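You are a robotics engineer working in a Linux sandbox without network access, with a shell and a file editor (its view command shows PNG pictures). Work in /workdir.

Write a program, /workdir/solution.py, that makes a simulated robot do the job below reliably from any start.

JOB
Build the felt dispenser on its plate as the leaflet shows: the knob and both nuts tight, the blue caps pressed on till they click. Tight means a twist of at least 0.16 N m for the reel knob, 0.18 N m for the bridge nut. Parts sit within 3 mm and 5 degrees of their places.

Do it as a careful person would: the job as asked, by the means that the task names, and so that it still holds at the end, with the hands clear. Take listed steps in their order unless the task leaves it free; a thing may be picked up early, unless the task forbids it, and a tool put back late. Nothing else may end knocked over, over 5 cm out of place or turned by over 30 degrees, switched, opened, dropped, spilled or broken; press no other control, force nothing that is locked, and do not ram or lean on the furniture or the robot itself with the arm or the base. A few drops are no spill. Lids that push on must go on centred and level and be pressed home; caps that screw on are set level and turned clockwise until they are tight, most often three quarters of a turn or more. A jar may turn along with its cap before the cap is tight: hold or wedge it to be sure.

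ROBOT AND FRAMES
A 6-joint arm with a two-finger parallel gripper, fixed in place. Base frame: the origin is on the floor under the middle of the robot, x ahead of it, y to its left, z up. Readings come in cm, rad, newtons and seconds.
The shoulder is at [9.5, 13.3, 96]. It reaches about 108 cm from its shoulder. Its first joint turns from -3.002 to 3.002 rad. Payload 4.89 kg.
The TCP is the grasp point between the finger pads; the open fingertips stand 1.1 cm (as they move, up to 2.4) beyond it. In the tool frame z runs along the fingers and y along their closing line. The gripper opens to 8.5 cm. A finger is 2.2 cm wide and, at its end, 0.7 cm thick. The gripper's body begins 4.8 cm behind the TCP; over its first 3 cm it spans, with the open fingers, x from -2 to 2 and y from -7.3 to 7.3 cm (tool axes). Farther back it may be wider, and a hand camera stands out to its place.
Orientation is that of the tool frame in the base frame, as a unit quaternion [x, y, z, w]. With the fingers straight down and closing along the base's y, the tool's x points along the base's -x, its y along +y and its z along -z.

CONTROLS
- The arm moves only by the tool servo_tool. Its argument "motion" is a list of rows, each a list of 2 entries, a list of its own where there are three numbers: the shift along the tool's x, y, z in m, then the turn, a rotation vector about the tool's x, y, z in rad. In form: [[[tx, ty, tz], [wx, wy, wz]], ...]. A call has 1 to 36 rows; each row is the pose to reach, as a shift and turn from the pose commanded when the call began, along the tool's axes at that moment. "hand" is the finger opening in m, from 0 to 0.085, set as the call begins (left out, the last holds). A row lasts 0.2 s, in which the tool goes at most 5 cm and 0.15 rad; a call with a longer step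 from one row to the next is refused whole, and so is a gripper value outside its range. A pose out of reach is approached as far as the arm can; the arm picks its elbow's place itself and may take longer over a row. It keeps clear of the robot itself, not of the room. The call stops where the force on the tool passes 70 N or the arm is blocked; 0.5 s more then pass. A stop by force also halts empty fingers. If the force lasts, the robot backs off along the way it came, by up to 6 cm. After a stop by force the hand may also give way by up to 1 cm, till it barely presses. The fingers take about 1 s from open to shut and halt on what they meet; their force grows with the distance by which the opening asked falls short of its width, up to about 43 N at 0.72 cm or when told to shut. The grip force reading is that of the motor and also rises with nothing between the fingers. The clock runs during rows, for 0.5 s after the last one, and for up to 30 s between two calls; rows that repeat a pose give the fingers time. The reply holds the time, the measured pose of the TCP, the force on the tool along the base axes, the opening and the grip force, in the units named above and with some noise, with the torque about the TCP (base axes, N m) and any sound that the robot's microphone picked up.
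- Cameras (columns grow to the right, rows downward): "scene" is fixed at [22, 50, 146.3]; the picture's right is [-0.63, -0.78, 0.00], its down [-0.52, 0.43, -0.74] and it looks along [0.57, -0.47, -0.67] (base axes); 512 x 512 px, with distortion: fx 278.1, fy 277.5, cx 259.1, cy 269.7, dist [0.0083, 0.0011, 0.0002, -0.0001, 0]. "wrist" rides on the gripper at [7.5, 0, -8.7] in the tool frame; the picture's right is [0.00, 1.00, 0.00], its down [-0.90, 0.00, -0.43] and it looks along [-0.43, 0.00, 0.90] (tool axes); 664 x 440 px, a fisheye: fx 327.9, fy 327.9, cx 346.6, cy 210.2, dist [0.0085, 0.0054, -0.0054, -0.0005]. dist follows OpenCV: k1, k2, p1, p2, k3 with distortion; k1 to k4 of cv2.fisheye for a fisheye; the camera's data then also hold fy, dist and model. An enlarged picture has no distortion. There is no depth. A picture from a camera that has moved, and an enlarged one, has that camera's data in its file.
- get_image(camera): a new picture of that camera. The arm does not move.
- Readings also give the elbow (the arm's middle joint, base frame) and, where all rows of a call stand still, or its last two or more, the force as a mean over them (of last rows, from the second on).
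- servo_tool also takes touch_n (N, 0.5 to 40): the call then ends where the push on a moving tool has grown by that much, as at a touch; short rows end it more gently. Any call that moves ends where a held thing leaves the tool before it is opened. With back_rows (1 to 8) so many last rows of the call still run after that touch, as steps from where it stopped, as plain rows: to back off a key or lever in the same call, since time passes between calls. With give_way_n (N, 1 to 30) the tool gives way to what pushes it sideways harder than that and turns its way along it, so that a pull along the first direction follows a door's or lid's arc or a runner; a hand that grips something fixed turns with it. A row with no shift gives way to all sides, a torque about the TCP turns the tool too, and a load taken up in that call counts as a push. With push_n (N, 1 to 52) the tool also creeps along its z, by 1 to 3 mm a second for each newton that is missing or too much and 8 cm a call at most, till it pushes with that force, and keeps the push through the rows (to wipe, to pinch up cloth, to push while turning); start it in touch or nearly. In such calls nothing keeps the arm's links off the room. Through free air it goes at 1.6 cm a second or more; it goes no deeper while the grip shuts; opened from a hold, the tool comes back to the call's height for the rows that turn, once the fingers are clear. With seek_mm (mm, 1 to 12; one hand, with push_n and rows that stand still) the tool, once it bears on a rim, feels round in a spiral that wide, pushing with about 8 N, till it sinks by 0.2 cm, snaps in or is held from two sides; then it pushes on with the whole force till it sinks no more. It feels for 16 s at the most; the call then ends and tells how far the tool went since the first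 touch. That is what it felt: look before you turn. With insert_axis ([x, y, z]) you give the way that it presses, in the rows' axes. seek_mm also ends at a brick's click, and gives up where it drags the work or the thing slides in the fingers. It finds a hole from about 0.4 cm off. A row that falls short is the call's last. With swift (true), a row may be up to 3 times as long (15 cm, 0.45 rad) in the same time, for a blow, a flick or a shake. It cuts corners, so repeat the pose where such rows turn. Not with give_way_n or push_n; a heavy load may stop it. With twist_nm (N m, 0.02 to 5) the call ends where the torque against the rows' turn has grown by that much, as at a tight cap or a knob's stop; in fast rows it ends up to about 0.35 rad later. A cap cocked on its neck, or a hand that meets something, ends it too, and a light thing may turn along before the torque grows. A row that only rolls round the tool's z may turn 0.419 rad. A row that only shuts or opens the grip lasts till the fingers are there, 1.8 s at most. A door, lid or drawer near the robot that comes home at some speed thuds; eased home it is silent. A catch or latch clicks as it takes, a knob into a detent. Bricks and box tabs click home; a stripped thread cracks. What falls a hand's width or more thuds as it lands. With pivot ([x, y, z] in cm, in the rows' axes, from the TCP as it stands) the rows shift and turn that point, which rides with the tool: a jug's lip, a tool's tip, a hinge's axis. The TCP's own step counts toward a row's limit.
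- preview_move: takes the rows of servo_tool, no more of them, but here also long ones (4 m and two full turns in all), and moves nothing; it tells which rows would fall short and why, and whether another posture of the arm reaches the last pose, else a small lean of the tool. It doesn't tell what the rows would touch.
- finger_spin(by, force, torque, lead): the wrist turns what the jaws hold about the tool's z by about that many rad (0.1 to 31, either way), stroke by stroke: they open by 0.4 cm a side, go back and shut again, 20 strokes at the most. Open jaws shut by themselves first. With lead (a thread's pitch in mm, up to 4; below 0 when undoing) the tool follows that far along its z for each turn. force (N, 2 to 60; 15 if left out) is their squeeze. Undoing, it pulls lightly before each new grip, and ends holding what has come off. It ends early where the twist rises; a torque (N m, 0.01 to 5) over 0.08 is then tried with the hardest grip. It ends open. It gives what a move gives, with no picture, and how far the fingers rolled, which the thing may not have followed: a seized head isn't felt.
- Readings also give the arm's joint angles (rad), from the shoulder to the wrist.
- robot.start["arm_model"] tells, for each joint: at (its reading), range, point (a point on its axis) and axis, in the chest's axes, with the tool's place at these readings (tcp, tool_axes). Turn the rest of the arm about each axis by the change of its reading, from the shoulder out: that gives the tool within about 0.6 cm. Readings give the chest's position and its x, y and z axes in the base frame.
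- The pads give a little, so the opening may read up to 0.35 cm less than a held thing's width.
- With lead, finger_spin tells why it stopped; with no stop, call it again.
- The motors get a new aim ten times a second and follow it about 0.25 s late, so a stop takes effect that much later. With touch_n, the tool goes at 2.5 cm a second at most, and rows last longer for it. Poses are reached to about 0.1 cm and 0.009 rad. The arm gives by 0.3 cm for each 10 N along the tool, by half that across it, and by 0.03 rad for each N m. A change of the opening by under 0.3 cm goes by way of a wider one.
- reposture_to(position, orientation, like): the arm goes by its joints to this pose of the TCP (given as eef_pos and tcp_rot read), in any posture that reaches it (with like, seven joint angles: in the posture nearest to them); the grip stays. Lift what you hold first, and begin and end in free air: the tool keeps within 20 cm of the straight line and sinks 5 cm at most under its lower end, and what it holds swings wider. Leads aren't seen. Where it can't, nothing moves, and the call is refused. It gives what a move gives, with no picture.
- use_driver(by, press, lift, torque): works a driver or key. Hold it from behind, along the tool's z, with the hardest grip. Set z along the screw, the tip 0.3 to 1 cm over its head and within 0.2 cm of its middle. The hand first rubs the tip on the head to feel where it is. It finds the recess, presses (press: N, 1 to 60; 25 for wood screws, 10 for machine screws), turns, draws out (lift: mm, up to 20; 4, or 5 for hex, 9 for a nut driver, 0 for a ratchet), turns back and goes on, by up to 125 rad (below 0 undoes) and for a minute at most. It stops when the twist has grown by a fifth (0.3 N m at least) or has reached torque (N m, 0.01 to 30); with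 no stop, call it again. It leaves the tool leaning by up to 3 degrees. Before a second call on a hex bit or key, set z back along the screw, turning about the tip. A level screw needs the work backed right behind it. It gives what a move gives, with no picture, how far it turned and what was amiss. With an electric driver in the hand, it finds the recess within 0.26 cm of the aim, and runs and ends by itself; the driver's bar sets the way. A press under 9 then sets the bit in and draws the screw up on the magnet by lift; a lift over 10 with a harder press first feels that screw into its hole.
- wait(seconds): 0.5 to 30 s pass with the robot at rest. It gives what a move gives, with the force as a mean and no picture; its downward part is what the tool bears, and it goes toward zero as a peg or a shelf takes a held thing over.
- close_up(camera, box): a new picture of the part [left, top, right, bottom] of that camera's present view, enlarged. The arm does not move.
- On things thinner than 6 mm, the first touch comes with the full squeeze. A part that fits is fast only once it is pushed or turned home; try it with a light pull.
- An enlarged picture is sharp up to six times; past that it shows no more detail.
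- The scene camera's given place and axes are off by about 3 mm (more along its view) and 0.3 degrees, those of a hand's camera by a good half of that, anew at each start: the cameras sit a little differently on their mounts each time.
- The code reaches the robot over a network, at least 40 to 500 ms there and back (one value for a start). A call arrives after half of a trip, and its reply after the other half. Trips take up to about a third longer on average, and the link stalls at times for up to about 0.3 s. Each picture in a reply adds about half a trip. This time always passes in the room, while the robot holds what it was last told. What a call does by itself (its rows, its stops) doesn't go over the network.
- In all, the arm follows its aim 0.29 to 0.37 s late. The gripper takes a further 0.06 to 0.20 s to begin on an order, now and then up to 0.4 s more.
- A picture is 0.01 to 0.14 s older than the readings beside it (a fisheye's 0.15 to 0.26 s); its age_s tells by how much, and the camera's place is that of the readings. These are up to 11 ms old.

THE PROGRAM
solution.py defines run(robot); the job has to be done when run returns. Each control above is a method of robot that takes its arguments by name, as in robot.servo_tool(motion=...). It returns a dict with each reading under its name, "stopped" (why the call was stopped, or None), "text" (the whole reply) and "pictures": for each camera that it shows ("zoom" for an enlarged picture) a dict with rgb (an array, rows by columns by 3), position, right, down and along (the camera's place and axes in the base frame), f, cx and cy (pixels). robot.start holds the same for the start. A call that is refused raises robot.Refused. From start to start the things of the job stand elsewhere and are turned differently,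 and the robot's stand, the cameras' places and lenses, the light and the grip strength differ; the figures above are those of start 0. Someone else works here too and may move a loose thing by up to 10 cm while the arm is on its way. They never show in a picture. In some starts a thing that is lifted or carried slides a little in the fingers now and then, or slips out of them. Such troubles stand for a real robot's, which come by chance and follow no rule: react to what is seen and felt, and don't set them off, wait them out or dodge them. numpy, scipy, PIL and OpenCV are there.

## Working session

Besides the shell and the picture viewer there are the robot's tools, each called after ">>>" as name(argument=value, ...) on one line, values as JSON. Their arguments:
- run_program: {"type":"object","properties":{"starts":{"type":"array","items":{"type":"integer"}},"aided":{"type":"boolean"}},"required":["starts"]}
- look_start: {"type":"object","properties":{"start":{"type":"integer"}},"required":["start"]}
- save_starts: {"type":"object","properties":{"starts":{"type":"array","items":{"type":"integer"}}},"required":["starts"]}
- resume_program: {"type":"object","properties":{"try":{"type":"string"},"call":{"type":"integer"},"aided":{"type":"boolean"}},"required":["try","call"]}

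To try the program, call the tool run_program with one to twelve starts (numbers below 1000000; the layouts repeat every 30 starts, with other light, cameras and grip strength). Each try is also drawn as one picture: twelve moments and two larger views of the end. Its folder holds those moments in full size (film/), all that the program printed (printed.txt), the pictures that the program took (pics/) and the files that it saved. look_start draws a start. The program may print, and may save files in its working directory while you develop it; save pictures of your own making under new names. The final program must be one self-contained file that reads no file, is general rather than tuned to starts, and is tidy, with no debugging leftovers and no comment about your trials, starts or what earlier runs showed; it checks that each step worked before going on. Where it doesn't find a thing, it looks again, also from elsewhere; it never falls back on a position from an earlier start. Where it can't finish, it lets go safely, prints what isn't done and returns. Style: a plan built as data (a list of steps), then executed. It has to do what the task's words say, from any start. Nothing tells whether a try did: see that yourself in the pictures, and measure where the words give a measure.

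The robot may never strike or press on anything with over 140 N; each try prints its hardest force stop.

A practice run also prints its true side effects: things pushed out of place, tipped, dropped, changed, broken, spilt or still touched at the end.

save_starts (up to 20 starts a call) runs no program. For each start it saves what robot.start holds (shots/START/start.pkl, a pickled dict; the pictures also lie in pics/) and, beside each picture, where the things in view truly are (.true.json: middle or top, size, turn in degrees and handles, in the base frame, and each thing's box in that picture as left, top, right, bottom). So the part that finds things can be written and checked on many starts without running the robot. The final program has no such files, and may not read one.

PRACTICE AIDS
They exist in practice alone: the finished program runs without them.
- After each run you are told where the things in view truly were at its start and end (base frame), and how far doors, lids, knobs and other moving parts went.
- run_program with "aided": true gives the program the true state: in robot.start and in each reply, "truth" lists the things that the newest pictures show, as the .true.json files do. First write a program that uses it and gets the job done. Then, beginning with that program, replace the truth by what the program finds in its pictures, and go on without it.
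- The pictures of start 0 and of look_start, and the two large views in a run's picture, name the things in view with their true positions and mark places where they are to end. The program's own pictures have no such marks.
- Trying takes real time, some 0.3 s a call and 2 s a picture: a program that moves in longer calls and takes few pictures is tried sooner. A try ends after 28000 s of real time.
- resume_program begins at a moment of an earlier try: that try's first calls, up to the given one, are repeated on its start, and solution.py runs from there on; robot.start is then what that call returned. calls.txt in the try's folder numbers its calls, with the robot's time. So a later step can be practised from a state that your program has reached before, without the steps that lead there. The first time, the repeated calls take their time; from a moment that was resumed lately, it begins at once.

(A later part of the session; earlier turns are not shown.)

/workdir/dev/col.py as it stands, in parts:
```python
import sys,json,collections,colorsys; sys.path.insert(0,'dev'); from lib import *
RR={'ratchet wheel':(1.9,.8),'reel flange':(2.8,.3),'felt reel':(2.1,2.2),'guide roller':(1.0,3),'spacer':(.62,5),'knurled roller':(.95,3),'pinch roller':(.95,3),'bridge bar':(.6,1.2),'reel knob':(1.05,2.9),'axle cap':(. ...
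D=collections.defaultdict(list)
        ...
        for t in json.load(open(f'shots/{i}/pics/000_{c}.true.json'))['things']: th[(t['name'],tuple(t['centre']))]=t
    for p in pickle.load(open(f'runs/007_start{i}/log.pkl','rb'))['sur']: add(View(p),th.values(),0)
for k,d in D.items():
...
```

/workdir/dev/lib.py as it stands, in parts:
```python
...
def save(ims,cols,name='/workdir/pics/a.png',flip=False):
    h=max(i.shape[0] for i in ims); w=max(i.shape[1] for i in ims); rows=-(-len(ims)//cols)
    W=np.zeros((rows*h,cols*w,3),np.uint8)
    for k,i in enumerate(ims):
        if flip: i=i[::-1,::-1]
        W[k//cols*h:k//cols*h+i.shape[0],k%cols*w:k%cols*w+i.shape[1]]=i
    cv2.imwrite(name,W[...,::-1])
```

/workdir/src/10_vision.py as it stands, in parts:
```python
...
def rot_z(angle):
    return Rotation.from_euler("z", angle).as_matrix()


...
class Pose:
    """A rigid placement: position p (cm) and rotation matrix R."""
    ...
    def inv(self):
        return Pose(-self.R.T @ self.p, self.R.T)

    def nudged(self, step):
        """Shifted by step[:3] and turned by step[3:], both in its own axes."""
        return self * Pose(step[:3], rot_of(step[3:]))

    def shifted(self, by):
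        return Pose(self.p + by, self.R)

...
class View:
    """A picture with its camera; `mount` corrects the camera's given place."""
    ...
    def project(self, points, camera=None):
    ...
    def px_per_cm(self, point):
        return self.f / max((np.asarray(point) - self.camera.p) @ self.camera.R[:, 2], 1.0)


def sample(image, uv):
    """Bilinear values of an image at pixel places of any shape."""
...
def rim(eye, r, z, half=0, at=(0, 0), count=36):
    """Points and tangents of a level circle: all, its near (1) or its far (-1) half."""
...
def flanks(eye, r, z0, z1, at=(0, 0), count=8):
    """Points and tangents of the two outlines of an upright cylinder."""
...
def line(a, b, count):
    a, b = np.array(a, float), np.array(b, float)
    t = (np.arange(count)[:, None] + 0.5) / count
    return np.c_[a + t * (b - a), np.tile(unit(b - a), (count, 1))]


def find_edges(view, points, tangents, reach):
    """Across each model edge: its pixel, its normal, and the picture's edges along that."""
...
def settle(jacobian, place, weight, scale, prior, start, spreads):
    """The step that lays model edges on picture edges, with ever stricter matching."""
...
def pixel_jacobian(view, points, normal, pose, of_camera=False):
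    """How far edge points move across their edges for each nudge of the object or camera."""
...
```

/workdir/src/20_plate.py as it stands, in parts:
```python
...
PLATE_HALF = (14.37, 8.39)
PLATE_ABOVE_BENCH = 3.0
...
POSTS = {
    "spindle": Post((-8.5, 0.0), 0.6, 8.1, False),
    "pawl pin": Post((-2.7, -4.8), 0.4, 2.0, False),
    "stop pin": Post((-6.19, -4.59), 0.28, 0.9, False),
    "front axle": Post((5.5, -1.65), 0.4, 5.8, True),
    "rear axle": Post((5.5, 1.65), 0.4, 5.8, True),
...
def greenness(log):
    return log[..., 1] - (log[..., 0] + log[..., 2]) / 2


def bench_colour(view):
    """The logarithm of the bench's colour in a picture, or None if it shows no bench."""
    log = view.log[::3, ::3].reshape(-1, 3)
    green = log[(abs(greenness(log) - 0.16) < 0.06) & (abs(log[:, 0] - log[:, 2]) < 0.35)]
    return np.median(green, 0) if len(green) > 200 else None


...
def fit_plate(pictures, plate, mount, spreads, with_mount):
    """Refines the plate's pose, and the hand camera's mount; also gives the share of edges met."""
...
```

```bash
cd /workdir; python3 - <<'E'
import json,numpy as np
z=json.load(open('runs/003_start0/pics/001_zoom.json')); z={k:np.array(v) for k,v in z.items()}
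ray=lambda u,v: z['along']+z['right']*(u-z['cx'])/z['f']+z['down']*(v-z['cy'])/z['f']
def on(u,v,p,n): d=ray(u,v); return z['position']+d*((p-z['position'])@n)/(d@n)
Z=np.array([0,0,1.]); a=on(164,457,74*Z,Z); b=on(460,294,74*Z,Z); c=on(63,364,74*Z,Z); n=(b-a)/np.linalg.norm(b-a)
print(a,b,np.linalg.norm(b-a),c-a,on(40,160,a,n)-a,on(382,37,b,n)-b)
E
cat > src/30_parts.py <<'E'
# --------------------------------------------------------------------------
# The parts. Their frames: origin under the bore, z along it.
# --------------------------------------------------------------------------

def drum(radius, low, high, at=(0, 0)):
    t = np.arange(24) * np.pi / 12
    ring = np.c_[at[0] + radius * np.cos(t), at[1] + radius * np.sin(t)]
    return np.vstack([np.c_[ring, np.full(24, z)] for z in (low, high)])


def block(x, y, z):
    return np.array([(a, b, c) for a in x for b in y for c in z], float)


def star(eye):
    t = np.linspace(0, 2 * np.pi, 48, endpoint=False)
    r, slope = 1.6 + 0.135 * np.cos(6 * t), -0.81 * np.sin(6 * t)
    c, s = np.cos(t), np.sin(t)
    near = c * eye[0] + s * eye[1] > 0
    return np.c_[r * c, r * s, np.where(near, 1.5, 2.7), slope * c - r * s, slope * s + r * c, 0 * t]


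def rail(eye, x, half_width, height, count):
    """The long edges of a bar along x: both on top, and the lower one that faces the eye."""
    edges = [line((x[0], y, height), (x[1], y, height), count) for y in (-half_width, half_width)]
    if abs(eye[1]) > half_width + 0.15 * eye[2]:
        y = np.sign(eye[1]) * half_width
        edges.append(line((x[0], y, 0), (x[1], y, 0), count))
    return np.vstack(edges)


def pawl_arm(eye):
    return np.vstack([rail(eye, (1.4, 4.2), 0.4, 0.8, 14), line((4.7, 0.4, 0.8), (5.07, -0.18, 0.8), 3)])


def bar_outline(eye):
    return np.vstack([rail(eye, (-7.4, 7.4), 1.2, 1.2, 24)]
                     + [line((x, -1.0, 1.2), (x, 1.0, 1.2), 5) for x in (-7.6, 7.6)]
                     + [rim(eye, 0.47, 1.2, 0, (x, 0), 16) for x in (-6.2, -1.65, 1.65, 6.2)])


class Kind(namedtuple("Kind", "name colour solids rims sides outline period width tips",
                      defaults=((), None, 0.0, 0.0, 0.0))):
    """A sort of part.

    solids: its convex pieces; rims (radius, z, half), sides (radius, z, z) and outline: its
    edges; period: the turn after which it looks the same (0 if round); width: what the fingers
    close on; tips: how high over its foot the fingertips stop.
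    """

    @property
    def height(self):
        return max(solid[:, 2].max() for solid in self.solids)

    @property
    def radius(self):
        return max(np.hypot(solid[:, 0], solid[:, 1]).max() for solid in self.solids)

    def edges(self, eye):
        return np.vstack([rim(eye, *r) for r in self.rims] + [flanks(eye, *s) for s in self.sides]
                         + ([self.outline(eye)] if self.outline else []))


RATCHET = Kind("ratchet wheel", "black", [drum(2.8, 0, 0.8), drum(1.3, 0.8, 2.0)],
               [(1.3, 2.0), (0.63, 2.0), (1.3, 0.8, 1)], [(1.3, 1.0, 1.8)], width=2.6, tips=1.1)
PAWL = Kind("pawl", "yellow", [drum(0.9, 0, 2.8), block((0, 4.9), (-0.4, 0.4), (0, 0.8))],
            [(0.43, 2.8), (0.8, 2.8, 1), (0.9, 2.7, -1), (0.9, 0, 1)], [(0.9, 1.0, 2.5)], pawl_arm,
            period=2 * np.pi, width=1.8, tips=1.1)
FLANGE = Kind("reel flange", "red", [drum(4.4, 0, 0.3), drum(1.2, 0.3, 2.6)],
              [(0.63, 2.6), (1.05, 2.6), (4.4, 0.3, -1), (4.4, 0.3, 1), (1.2, 0.3, 1)],
              [(1.2, 0.6, 2.2)], width=2.4, tips=0.9)
FELT = Kind("felt reel", "white", [drum(2.9, 0, 2.2)],
            [(1.26, 2.2), (2.9, 2.15), (2.9, 0, 1)], [(2.9, 0.3, 1.9)], width=5.8, tips=0.5)
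KNOB = Kind("reel knob", "black", [drum(1.62, 1.5, 2.9), drum(0.95, 0, 1.5)],
            [(0.58, 2.93)], outline=star, period=np.pi / 3, width=3.15, tips=1.3)
PINCH = Kind("pinch roller", "black", [drum(1.5, 0, 3.0)],
             [(0.43, 3.0), (1.5, 2.92, -1), (1.5, 0.05, 1)], [(1.5, 0.3, 2.7)], width=3.0, tips=1.0)
KNURLED = Kind("knurled roller", "brass", [drum(1.48, 0, 3.0)],
               [(0.43, 3.0), (1.4, 3.0), (1.47, 0, 1)], [(1.48, 0.3, 2.7)], width=3.0, tips=1.0)
SPACER = Kind("spacer", "steel", [drum(0.9, 4.7, 5.0), drum(0.9, 0, 4.7)],
              [(0.43, 5.0), (0.9, 4.9), (0.9, 0, 1)], [(0.9, 0.5, 4.6)], width=1.8, tips=2.8)
BAR = Kind("bridge bar", "orange", [block((-7.6, 7.6), (-1.2, 1.2), (0, 1.2))],
           [], outline=bar_outline, period=np.pi, width=2.4, tips=0.3)
NUT = Kind("bridge nut", "steel", [drum(1.22, 1.9, 2.0), drum(1.3, 0.7, 1.9), drum(0.9, 0, 0.7)],
           [(0.43, 2.0), (1.2, 2.0), (1.25, 0.7, 1)], [(1.28, 0.9, 1.7)], width=2.6, tips=0.6)
GUIDE = Kind("guide roller", "white", [drum(1.55, 0, 3.0)],
             [(0.53, 3.0), (1.6, 2.96, -1), (1.6, 2.7, 1), (1.6, 0, 1)], [(1.4, 0.6, 1.6)],
             width=3.0, tips=1.0)
CAP = Kind("axle cap", "blue", [drum(0.88, 0, 1.65)],
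           [(0.7, 1.7), (0.9, 1.5, 1), (0.9, 0, 1)], [(0.9, 0.2, 1.3)], width=1.8, tips=0.45)
KINDS = (RATCHET, PAWL, FLANGE, FELT, KNOB, PINCH, KNURLED, SPACER, BAR, NUT, GUIDE, CAP)

# Ranges of lightness, greenness and warmth, as logarithms against the bench's colour.
COLOURS = {
    "bench": ((-1.1, 0.45), (-0.065, 0.09), (-0.15, 0.17)),
    "black": ((-9, -0.1), (-0.3, -0.075), (-0.15, 0.3)),
    "steel": ((-0.9, 9), (-0.3, -0.06), (-0.1, 0.25)),
    "white": ((0.1, 9), (-0.3, -0.06), (-0.1, 0.3)),
    "brass": ((-1.2, 9), (-0.15, 0.25), (0.22, 0.75)),
    "yellow": ((-0.5, 9), (0.02, 0.5), (0.3, 1.4)),
    "orange": ((-1.0, 9), (-0.33, -0.05), (0.65, 9)),
    "red": ((-1.2, 9), (-9, -0.3), (0.35, 9)),
    "blue": ((-1.2, 9), (-0.5, 0.0), (-9, -0.25)),
}


def colour_match(log, colour):
    """From 0 to 1: how well colours, taken against the bench's, fit a named one."""
    features = (log.mean(-1), greenness(log), log[..., 0] - log[..., 2])
    match = np.ones(log.shape[:-1], np.float32)
    for value, (low, high), soft in zip(features, COLOURS[colour], (0.3, 0.04, 0.08)):
        match *= np.clip(np.minimum(value - low, high - value) / soft + 0.5, 0, 1)
    return match


def paint(view, solids, corner=(0, 0), shape=None):
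    """The mask of convex solids in a picture, or in a window of it."""
    mask = np.zeros(shape or view.rgb.shape[:2], np.uint8)
    for solid in solids:
        uv = np.clip(view.project(solid) - corner, -3000, 3000)
        cv2.fillConvexPoly(mask, cv2.convexHull(np.round(uv * 8).astype(np.int32)), 1, shift=3)
    return mask


def grown(mask, pixels):
    return (cv2.distanceTransform(1 - mask, cv2.DIST_L2, 3) <= pixels).astype(np.uint8)


def hit_level(view, uv, height):
    """Where the ray through a pixel of an undistorted picture meets a level plane."""
    ray = view.camera.R @ [(uv[0] - view.picture["cx"]) / view.f, (uv[1] - view.picture["cy"]) / view.f, 1]
    return view.camera.p + ray * (height - view.camera.p[2]) / ray[2]


Sighting = namedtuple("Sighting", "kind pose score")


class Colours:
    """An enlarged picture sorted by colour; `hidden` solids count neither way."""

    def __init__(self, view, bench, hidden):
        self.view = view
        self.log = cv2.GaussianBlur(view.log, (0, 0), 0.8) - bench
        self.known = (1 - grown(paint(view, hidden), 2)).astype(np.float32)
        self.maps = {}

    def __getitem__(self, colour):
        if colour not in self.maps:
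            self.maps[colour] = colour_match(self.log, colour) * self.known
        return self.maps[colour]

    def slide(self, kind, pose, reach):
        """Slides a part's outline over the picture: the best score and the pose that has it."""
        view = self.view
        solids = [pose(solid) for solid in kind.solids]
        uv = view.project(np.vstack(solids))
        middle = np.vstack(solids).mean(0)
        scale = view.px_per_cm(middle)
        shift, border = int(reach * scale) + 1, int(0.45 * scale) + 2
        corner = np.floor(uv.min(0)).astype(int) - border
        size = np.ceil(uv.max(0)).astype(int) + border - corner
        if size.max() > 900:
            return Sighting(kind, pose, 0.0)
        shape = (size[1], size[0])
        whole = paint(view, solids, corner, shape)
        upright = pose.R[2, 2] > 0.9
        body = paint(view, solids[:1], corner, shape) if kind.colour == "steel" and upright else whole
        ring = (grown(whole, border - 1) - grown(whole, 0.05 * scale)).astype(np.float32)
        bores = [pose(drum(r, z, z)) for r, z, *_ in kind.rims[:1]]
        body = (body * (1 - paint(view, bores, corner, shape))).astype(np.float32)

        def mean_over(image, stencil):
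            window = cv2.warpAffine(image, np.c_[np.eye(2), shift - corner], tuple(size + 2 * shift))
            return cv2.matchTemplate(window, stencil, cv2.TM_CCORR) / max(stencil.sum(), 1)

        inside = mean_over(self[kind.colour], body) / np.maximum(mean_over(self.known, body), 0.8)
        seen = np.maximum(mean_over(self.known, ring), 0.5)
        clear = 1 - mean_over(self[kind.colour], ring) / seen
        bench = mean_over(self["bench"], ring) / seen
        score = inside**2 * clear * np.clip(bench / 0.6, 0, 1)
        row, column = np.unravel_index(score.argmax(), score.shape)
        moved = hit_level(view, view.project(middle) + (column - shift, row - shift), middle[2]) - middle
        return Sighting(kind, pose.shifted(moved), float(score.max()))

    def seeds(self, kind, level):
        """Places and directions of patches that have a part's colour and about its size."""
        view, match = self.view, self[kind.colour]
        scale = view.px_per_cm(hit_level(view, np.array(match.shape[::-1]) / 2, level))
        size = min(kind.radius, 1.0 if kind.period > 2 else 9) * scale
        if kind.period > 2:
            labels, _ = ndimage.label(ndimage.binary_opening(match > 0.5))
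            for label in np.flatnonzero(np.bincount(labels.ravel())[1:] > 2 * size**2) + 1:
                pixels = np.argwhere(labels == label)[::7, ::-1]
                points = np.array([hit_level(view, uv, level + 1) for uv in pixels[:: len(pixels) // 200 + 1]])
                axis = np.linalg.eigh(np.cov(points[:, :2].T))[1][:, 1]
                yield points.mean(0), np.arctan2(axis[1], axis[0])
            return
        shrink = max(size / 4, 1)
        small = cv2.resize(match, None, fx=1 / shrink, fy=1 / shrink, interpolation=cv2.INTER_AREA)
        blob = (cv2.GaussianBlur(small, (0, 0), 0.7 * size / shrink)
                - cv2.GaussianBlur(small, (0, 0), 1.6 * size / shrink))
        peaks = np.argwhere((blob == ndimage.maximum_filter(blob, 7)) & (blob > 0.17))
        for peak in sorted(peaks, key=lambda p: -blob[tuple(p)])[:14]:
            top = kind.height if kind.colour == "steel" else kind.height / 2
            yield hit_level(view, (peak[::-1] + 0.5) * shrink, level + top), 0.0

    def find(self, kind, level):
        """Sightings of upright parts of one kind that stand on a level."""
        for point, yaw in self.seeds(kind, level):
            turns = [yaw] if kind.period < 2 else yaw + np.arange(0, kind.period, np.pi)
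            tries = []
            for turn in turns:
                pose = Pose([point[0], point[1], level], rot_z(turn))
                tries.append(self.slide(kind, pose.nudged([-1.2 * (kind is PAWL), 0, 0, 0, 0, 0]), 1.2))
            best = max(tries, key=lambda s: s.score)
            if best.score < 0.15:
                continue
            for step in (0.2, 0.1, 0.05, 0.025) if kind.period > 2 else ():
                best = max([best] + [self.slide(kind, best.pose.nudged([0, 0, 0, 0, 0, turn]), 0.5)
                                     for turn in (-step, step)], key=lambda s: s.score)
            yield self.slide(kind, best.pose, 0.3)


def fit_part(views, kind, pose, freedom, spreads=(0.15, 0.07, 0.035, 0.02), hidden=()):
    """Lays a part's edges on pictures; gives its pose and the share of edges met."""
    first, prior, share = pose, np.maximum(freedom, 1e-6), 0.0
    masks = [grown(paint(view, hidden), 3) for view in views]
    for spread in spreads:
        parts = []
        for view, mask in zip(views, masks):
            edges = kind.edges(pose.inv()(view.camera.p))
            uv = view.project(pose(edges[:, :3]))
            edges = edges[view.inside(uv, 3) & (sample(mask, uv) == 0)]
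            if len(edges) < 12:
                continue
            scale = view.px_per_cm(pose.p)
            _, normal, place, weight = find_edges(view, pose(edges[:, :3]), edges[:, 3:] @ pose.R.T,
                                                  max(4, 2.5 * spread * scale))
            parts.append((pixel_jacobian(view, edges[:, :3], normal, pose), place, weight,
                          np.full(len(edges), scale)))
        if not parts:
            return pose, 0.0
        gone = first.inv() * pose
        start = np.r_[gone.p, Rotation.from_matrix(gone.R).as_rotvec()]
        step, met = settle(*map(np.concatenate, zip(*parts)), prior, start, [spread, spread / 2])
        pose, share = pose.nudged(step), float(met.mean())
    return pose, share


def plate_solids(plate):
    w, d = PLATE_HALF
    solids = [block((-w - 0.15, w + 0.15), (-d - 0.15, d + 0.15), (-1.0, 0))]
    solids += [block((x - 1.6, x + 1.6), (y - 2.0, y + 2.0), (-PLATE_ABOVE_BENCH, -0.9))
               for x in (-12.5, 12.5) for y in (-9.0, 9.0)]
    solids += [drum(post.radius + 0.1, 0, post.height + 0.1, post.at) for post in POSTS.values()]
    return [plate(solid) for solid in solids]
E
cat > dev/det.py <<'E'
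import sys,json,collections,time; sys.path.insert(0,'dev'); from lib import *
def truth(i):
    th={}
    for c in('scene','wrist'):
        for t in json.load(open(f'shots/{i%30}/pics/000_{c}.true.json'))['things']: th[(t['name'],tuple(t['centre']))]=t
    return list(th.values())
if __name__=='__main__':
  for f in sys.argv[1:]:
    i=int(f.split('start')[1]); L=pickle.load(open(f+'/log.pkl','rb')); T=truth(i)
    pose,_,s=fit_plate(L['cal'][:1],Pose(*L['plate0']).shifted([0,0,.2]),Pose([0,0,0]),[.8,.4,.2,.1],False)
    pose,mount,s=fit_plate(L['cal'],pose,Pose([0,0,0]),[.2,.1,.05,.03],True)
    ims=[];S=[]; t0=time.time()
    for p in L['sur']:
        v=View(p,mount); C=Colours(v,bench_colour(v),plate_solids(pose)); im=v.rgb.copy()
        cv2.drawContours(im,cv2.findContours((C.known<.5).astype(np.uint8),0,1)[0],-1,(255,255,0),1)
        for k in KINDS:
            for s in C.find(k,pose.p[2]-3):
                if s.score<.3: continue
                q,sh=fit_part([v],k,s.pose,[.3,.3,0,0,0,.1*(k.period>0)],(.15,.07,.04))
                S.append((k,q,s.score,sh)); 
        ims.append(im)
    print(f,round(time.time()-t0,1))
    used=set()
    for t in T:
        c=np.array(t['centre'][:2])
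        if t['name']=='pawl': c=c-2.1*np.array([np.cos(np.radians(t['yaw'])),np.sin(np.radians(t['yaw']))])
        near=[j for j,s in enumerate(S) if np.linalg.norm(s[1].p[:2]-c)<2.5]; used|=set(near)
        good=[S[j] for j in near if S[j][0].name==t['name']]; bad=[S[j] for j in near if S[j][0].name!=t['name']]
        g=max(good,key=lambda s:s[2]*s[3],default=None); b=max(bad,key=lambda s:s[2]*s[3],default=None)
        if g is None or g[2]<.7 or g[3]<.6 or (b and b[2]*b[3]>.6*g[2]*g[3]) or np.linalg.norm(g[1].p[:2]-c)>.25:
            print('  ',t['name'],g and (round(g[2],2),round(g[3],2),np.linalg.norm(g[1].p[:2]-c).round(2)),b and (b[0].name,round(b[2],2),round(b[3],2)))
    print('   extra',[(s[0].name,pose.inv()(s[1].p)[:2].round().tolist(),round(s[2],2),round(s[3],2)) for j,s in enumerate(S) if j not in used and s[2]*s[3]>.2])
  save([cv2.resize(i,(440,440),interpolation=cv2.INTER_AREA) for i in [ims[j] for j in(1,2,3,4,0,7,6,5)][::1]],4,flip=True)
E
python3 dev/det.py runs/007_start{0,1,2,3,5,13}
```

```text
[88.25251822 15.48061991 74.        ] [ 89.23736406 -26.04262543  74.        ] 41.53492295134716 [18.86210705  0.63044333  0.        ] [14.89493072  0.35327707 25.91725954] [14.81809685  0.35145473 25.83357256]
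runs/007_start0 4.7
   reel knob (0.61, 0.92, np.float64(0.05)) ('pinch roller', 0.55, 0.5)
   extra [('spacer', [-22.0, 15.0], 0.59, 0.37), ('spacer', [33.0, 37.0], 0.72, 0.33), ('spacer', [17.0, 12.0], 0.7, 0.35), ('bridge nut', [17.0, 12.0], 0.98, 0.91), ('reel knob', [41.0, 40.0], 0.54, 0.43), ('pinch roller', [41.0, 40.0], 0.61, 0.47), ('spacer', [19.0, 10.0], 0.84, 0.35), ('bridge nut', [17.0, 12.0], 0.54, 0.86), ('spacer', [17.0, 10.0], 0.78, 0.37), ('bridge nut', [17.0, 12.0], 0.94, 0.84), ('bridge nut', [8.0, 17.0], 0.64, 0.45)]
runs/007_start1 4.5
   ratchet wheel (0.64, 0.95, np.float64(0.13)) ('spacer', 0.35, 0.38)
   reel knob (0.59, 0.91, np.float64(0.12)) ('pinch roller', 0.53, 0.55)
   extra [('spacer', [-28.0, 21.0], 0.6, 0.34), ('spacer', [19.0, -7.0], 0.73, 0.3), ('bridge nut', [20.0, -7.0], 0.99, 0.85)]
runs/007_start2 4.8
   ratchet wheel (0.37, 0.89, np.float64(0.11)) None
   reel knob (0.42, 0.87, np.float64(0.06)) ('bridge nut', 0.54, 0.4)
   extra [('bridge nut', [-19.0, 20.0], 0.67, 0.39), ('reel knob', [-59.0, 45.0], 0.46, 0.46), ('bridge nut', [-20.0, 24.0], 0.59, 0.43), ('bridge nut', [-32.0, 44.0], 0.63, 0.36), ('bridge nut', [23.0, 40.0], 0.66, 0.35), ('reel knob', [63.0, 14.0], 0.45, 0.51), ('spacer', [36.0, 10.0], 0.68, 0.33), ('spacer', [46.0, -4.0], 0.81, 0.33), ('bridge nut', [46.0, -3.0], 0.91, 0.93), ('bridge nut', [-7.0, 19.0], 0.67, 0.37)]
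runs/007_start3 4.8
   reel knob (0.64, 1.0, np.float64(0.1)) ('pinch roller', 0.6, 0.58)
   extra [('spacer', [61.0, 42.0], 0.75, 0.28), ('bridge nut', [39.0, 43.0], 0.6, 0.38), ('spacer', [29.0, -9.0], 0.75, 0.34), ('bridge nut', [28.0, -9.0], 0.91, 0.84), ('spacer', [27.0, -9.0], 0.84, 0.3), ('spacer', [33.0, 17.0], 0.91, 0.24), ('bridge nut', [28.0, -9.0], 0.97, 0.8), ('spacer', [5.0, 16.0], 0.91, 0.23)]
runs/007_start5 4.6
   reel knob (0.46, 0.88, np.float64(0.1)) ('bridge nut', 0.51, 0.4)
   extra [('bridge nut', [24.0, 5.0], 0.89, 0.82), ('spacer', [25.0, 4.0], 0.9, 0.3), ('bridge nut', [24.0, 5.0], 0.9, 0.8), ('spacer', [24.0, 3.0], 0.89, 0.28), ('bridge nut', [24.0, 4.0], 0.92, 0.7), ('spacer', [6.0, 16.0], 0.77, 0.28)]
runs/007_start13 4.7
   reel knob (0.52, 0.9, np.float64(0.07)) ('pinch roller', 0.37, 0.46)
   extra [('spacer', [23.0, 9.0], 0.89, 0.4), ('spacer', [18.0, 5.0], 0.88, 0.37), ('bridge nut', [20.0, 5.0], 0.97, 0.91), ('spacer', [18.0, 5.0], 0.84, 0.46), ('bridge nut', [20.0, 5.0], 0.93, 0.92), ('spacer', [19.0, 4.0], 0.87, 0.32), ('bridge nut', [20.0, 5.0], 0.92, 0.86)]
```

View /workdir/pics/a.png

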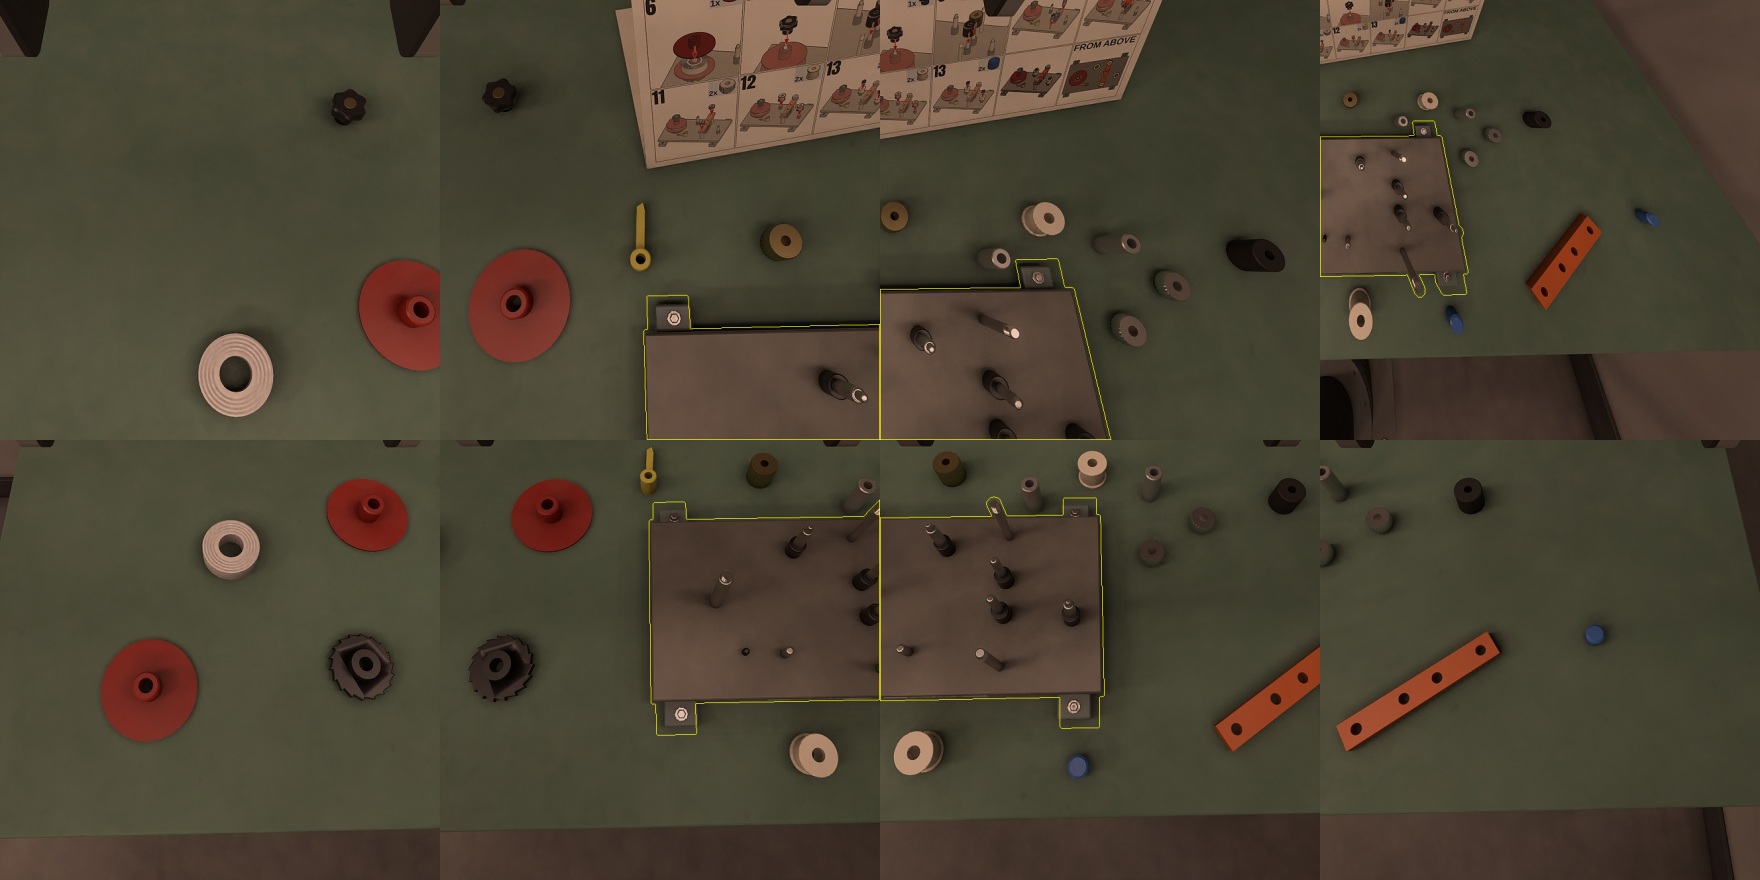

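```bash
cd /workdir
python3 - <<'E'
import sys; sys.path.insert(0,'dev'); from det import *
out=[]
for i in range(30):
    T=truth(i)
    for t in T:
        c=np.array(t['centre'][:2]); out.append((round(float(np.hypot(c[0]-6,c[1])),1),i,t['name']))
out.sort(); print(out[-14:]); print(out[:6])
gaps=[]
for i in range(30):
    T=[t for t in truth(i) if t['name'] not in('bridge bar','pawl')]
    for a in range(len(T)):
        for b in range(a):
            gaps.append((round(float(np.linalg.norm(np.subtract(T[a]['centre'],T[b]['centre'])[:2])-T[a]['size'][0]/2-T[b]['size'][0]/2),1),i,T[a]['name'],T[b]['name']))
gaps.sort(); print(gaps[:8])
E
```

```text
[(90.5, 13, 'pinch roller'), (91.2, 9, 'bridge bar'), (92.3, 16, 'felt reel'), (92.5, 0, 'bridge bar'), (92.8, 0, 'felt reel'), (93.5, 1, 'axle cap'), (94.8, 21, 'bridge bar'), (95.6, 24, 'axle cap'), (95.7, 13, 'reel knob'), (95.9, 15, 'reel flange'), (96.6, 10, 'felt reel'), (97.1, 26, 'reel flange'), (98.4, 1, 'bridge bar'), (99.0, 9, 'felt reel')]
[(33.9, 8, 'pawl'), (34.8, 2, 'guide roller'), (34.9, 14, 'bridge nut'), (35.4, 8, 'spacer'), (35.9, 19, 'guide roller'), (36.0, 14, 'spacer')]
[(2.2, 12, 'axle cap', 'axle cap'), (2.2, 15, 'pinch roller', 'knurled roller'), (2.6, 7, 'axle cap', 'bridge nut'), (2.6, 9, 'bridge nut', 'spacer'), (2.7, 24, 'spacer', 'guide roller'), (2.8, 7, 'reel knob', 'spacer'), (2.9, 5, 'bridge nut', 'spacer'), (3.0, 3, 'axle cap', 'pinch roller')]
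```

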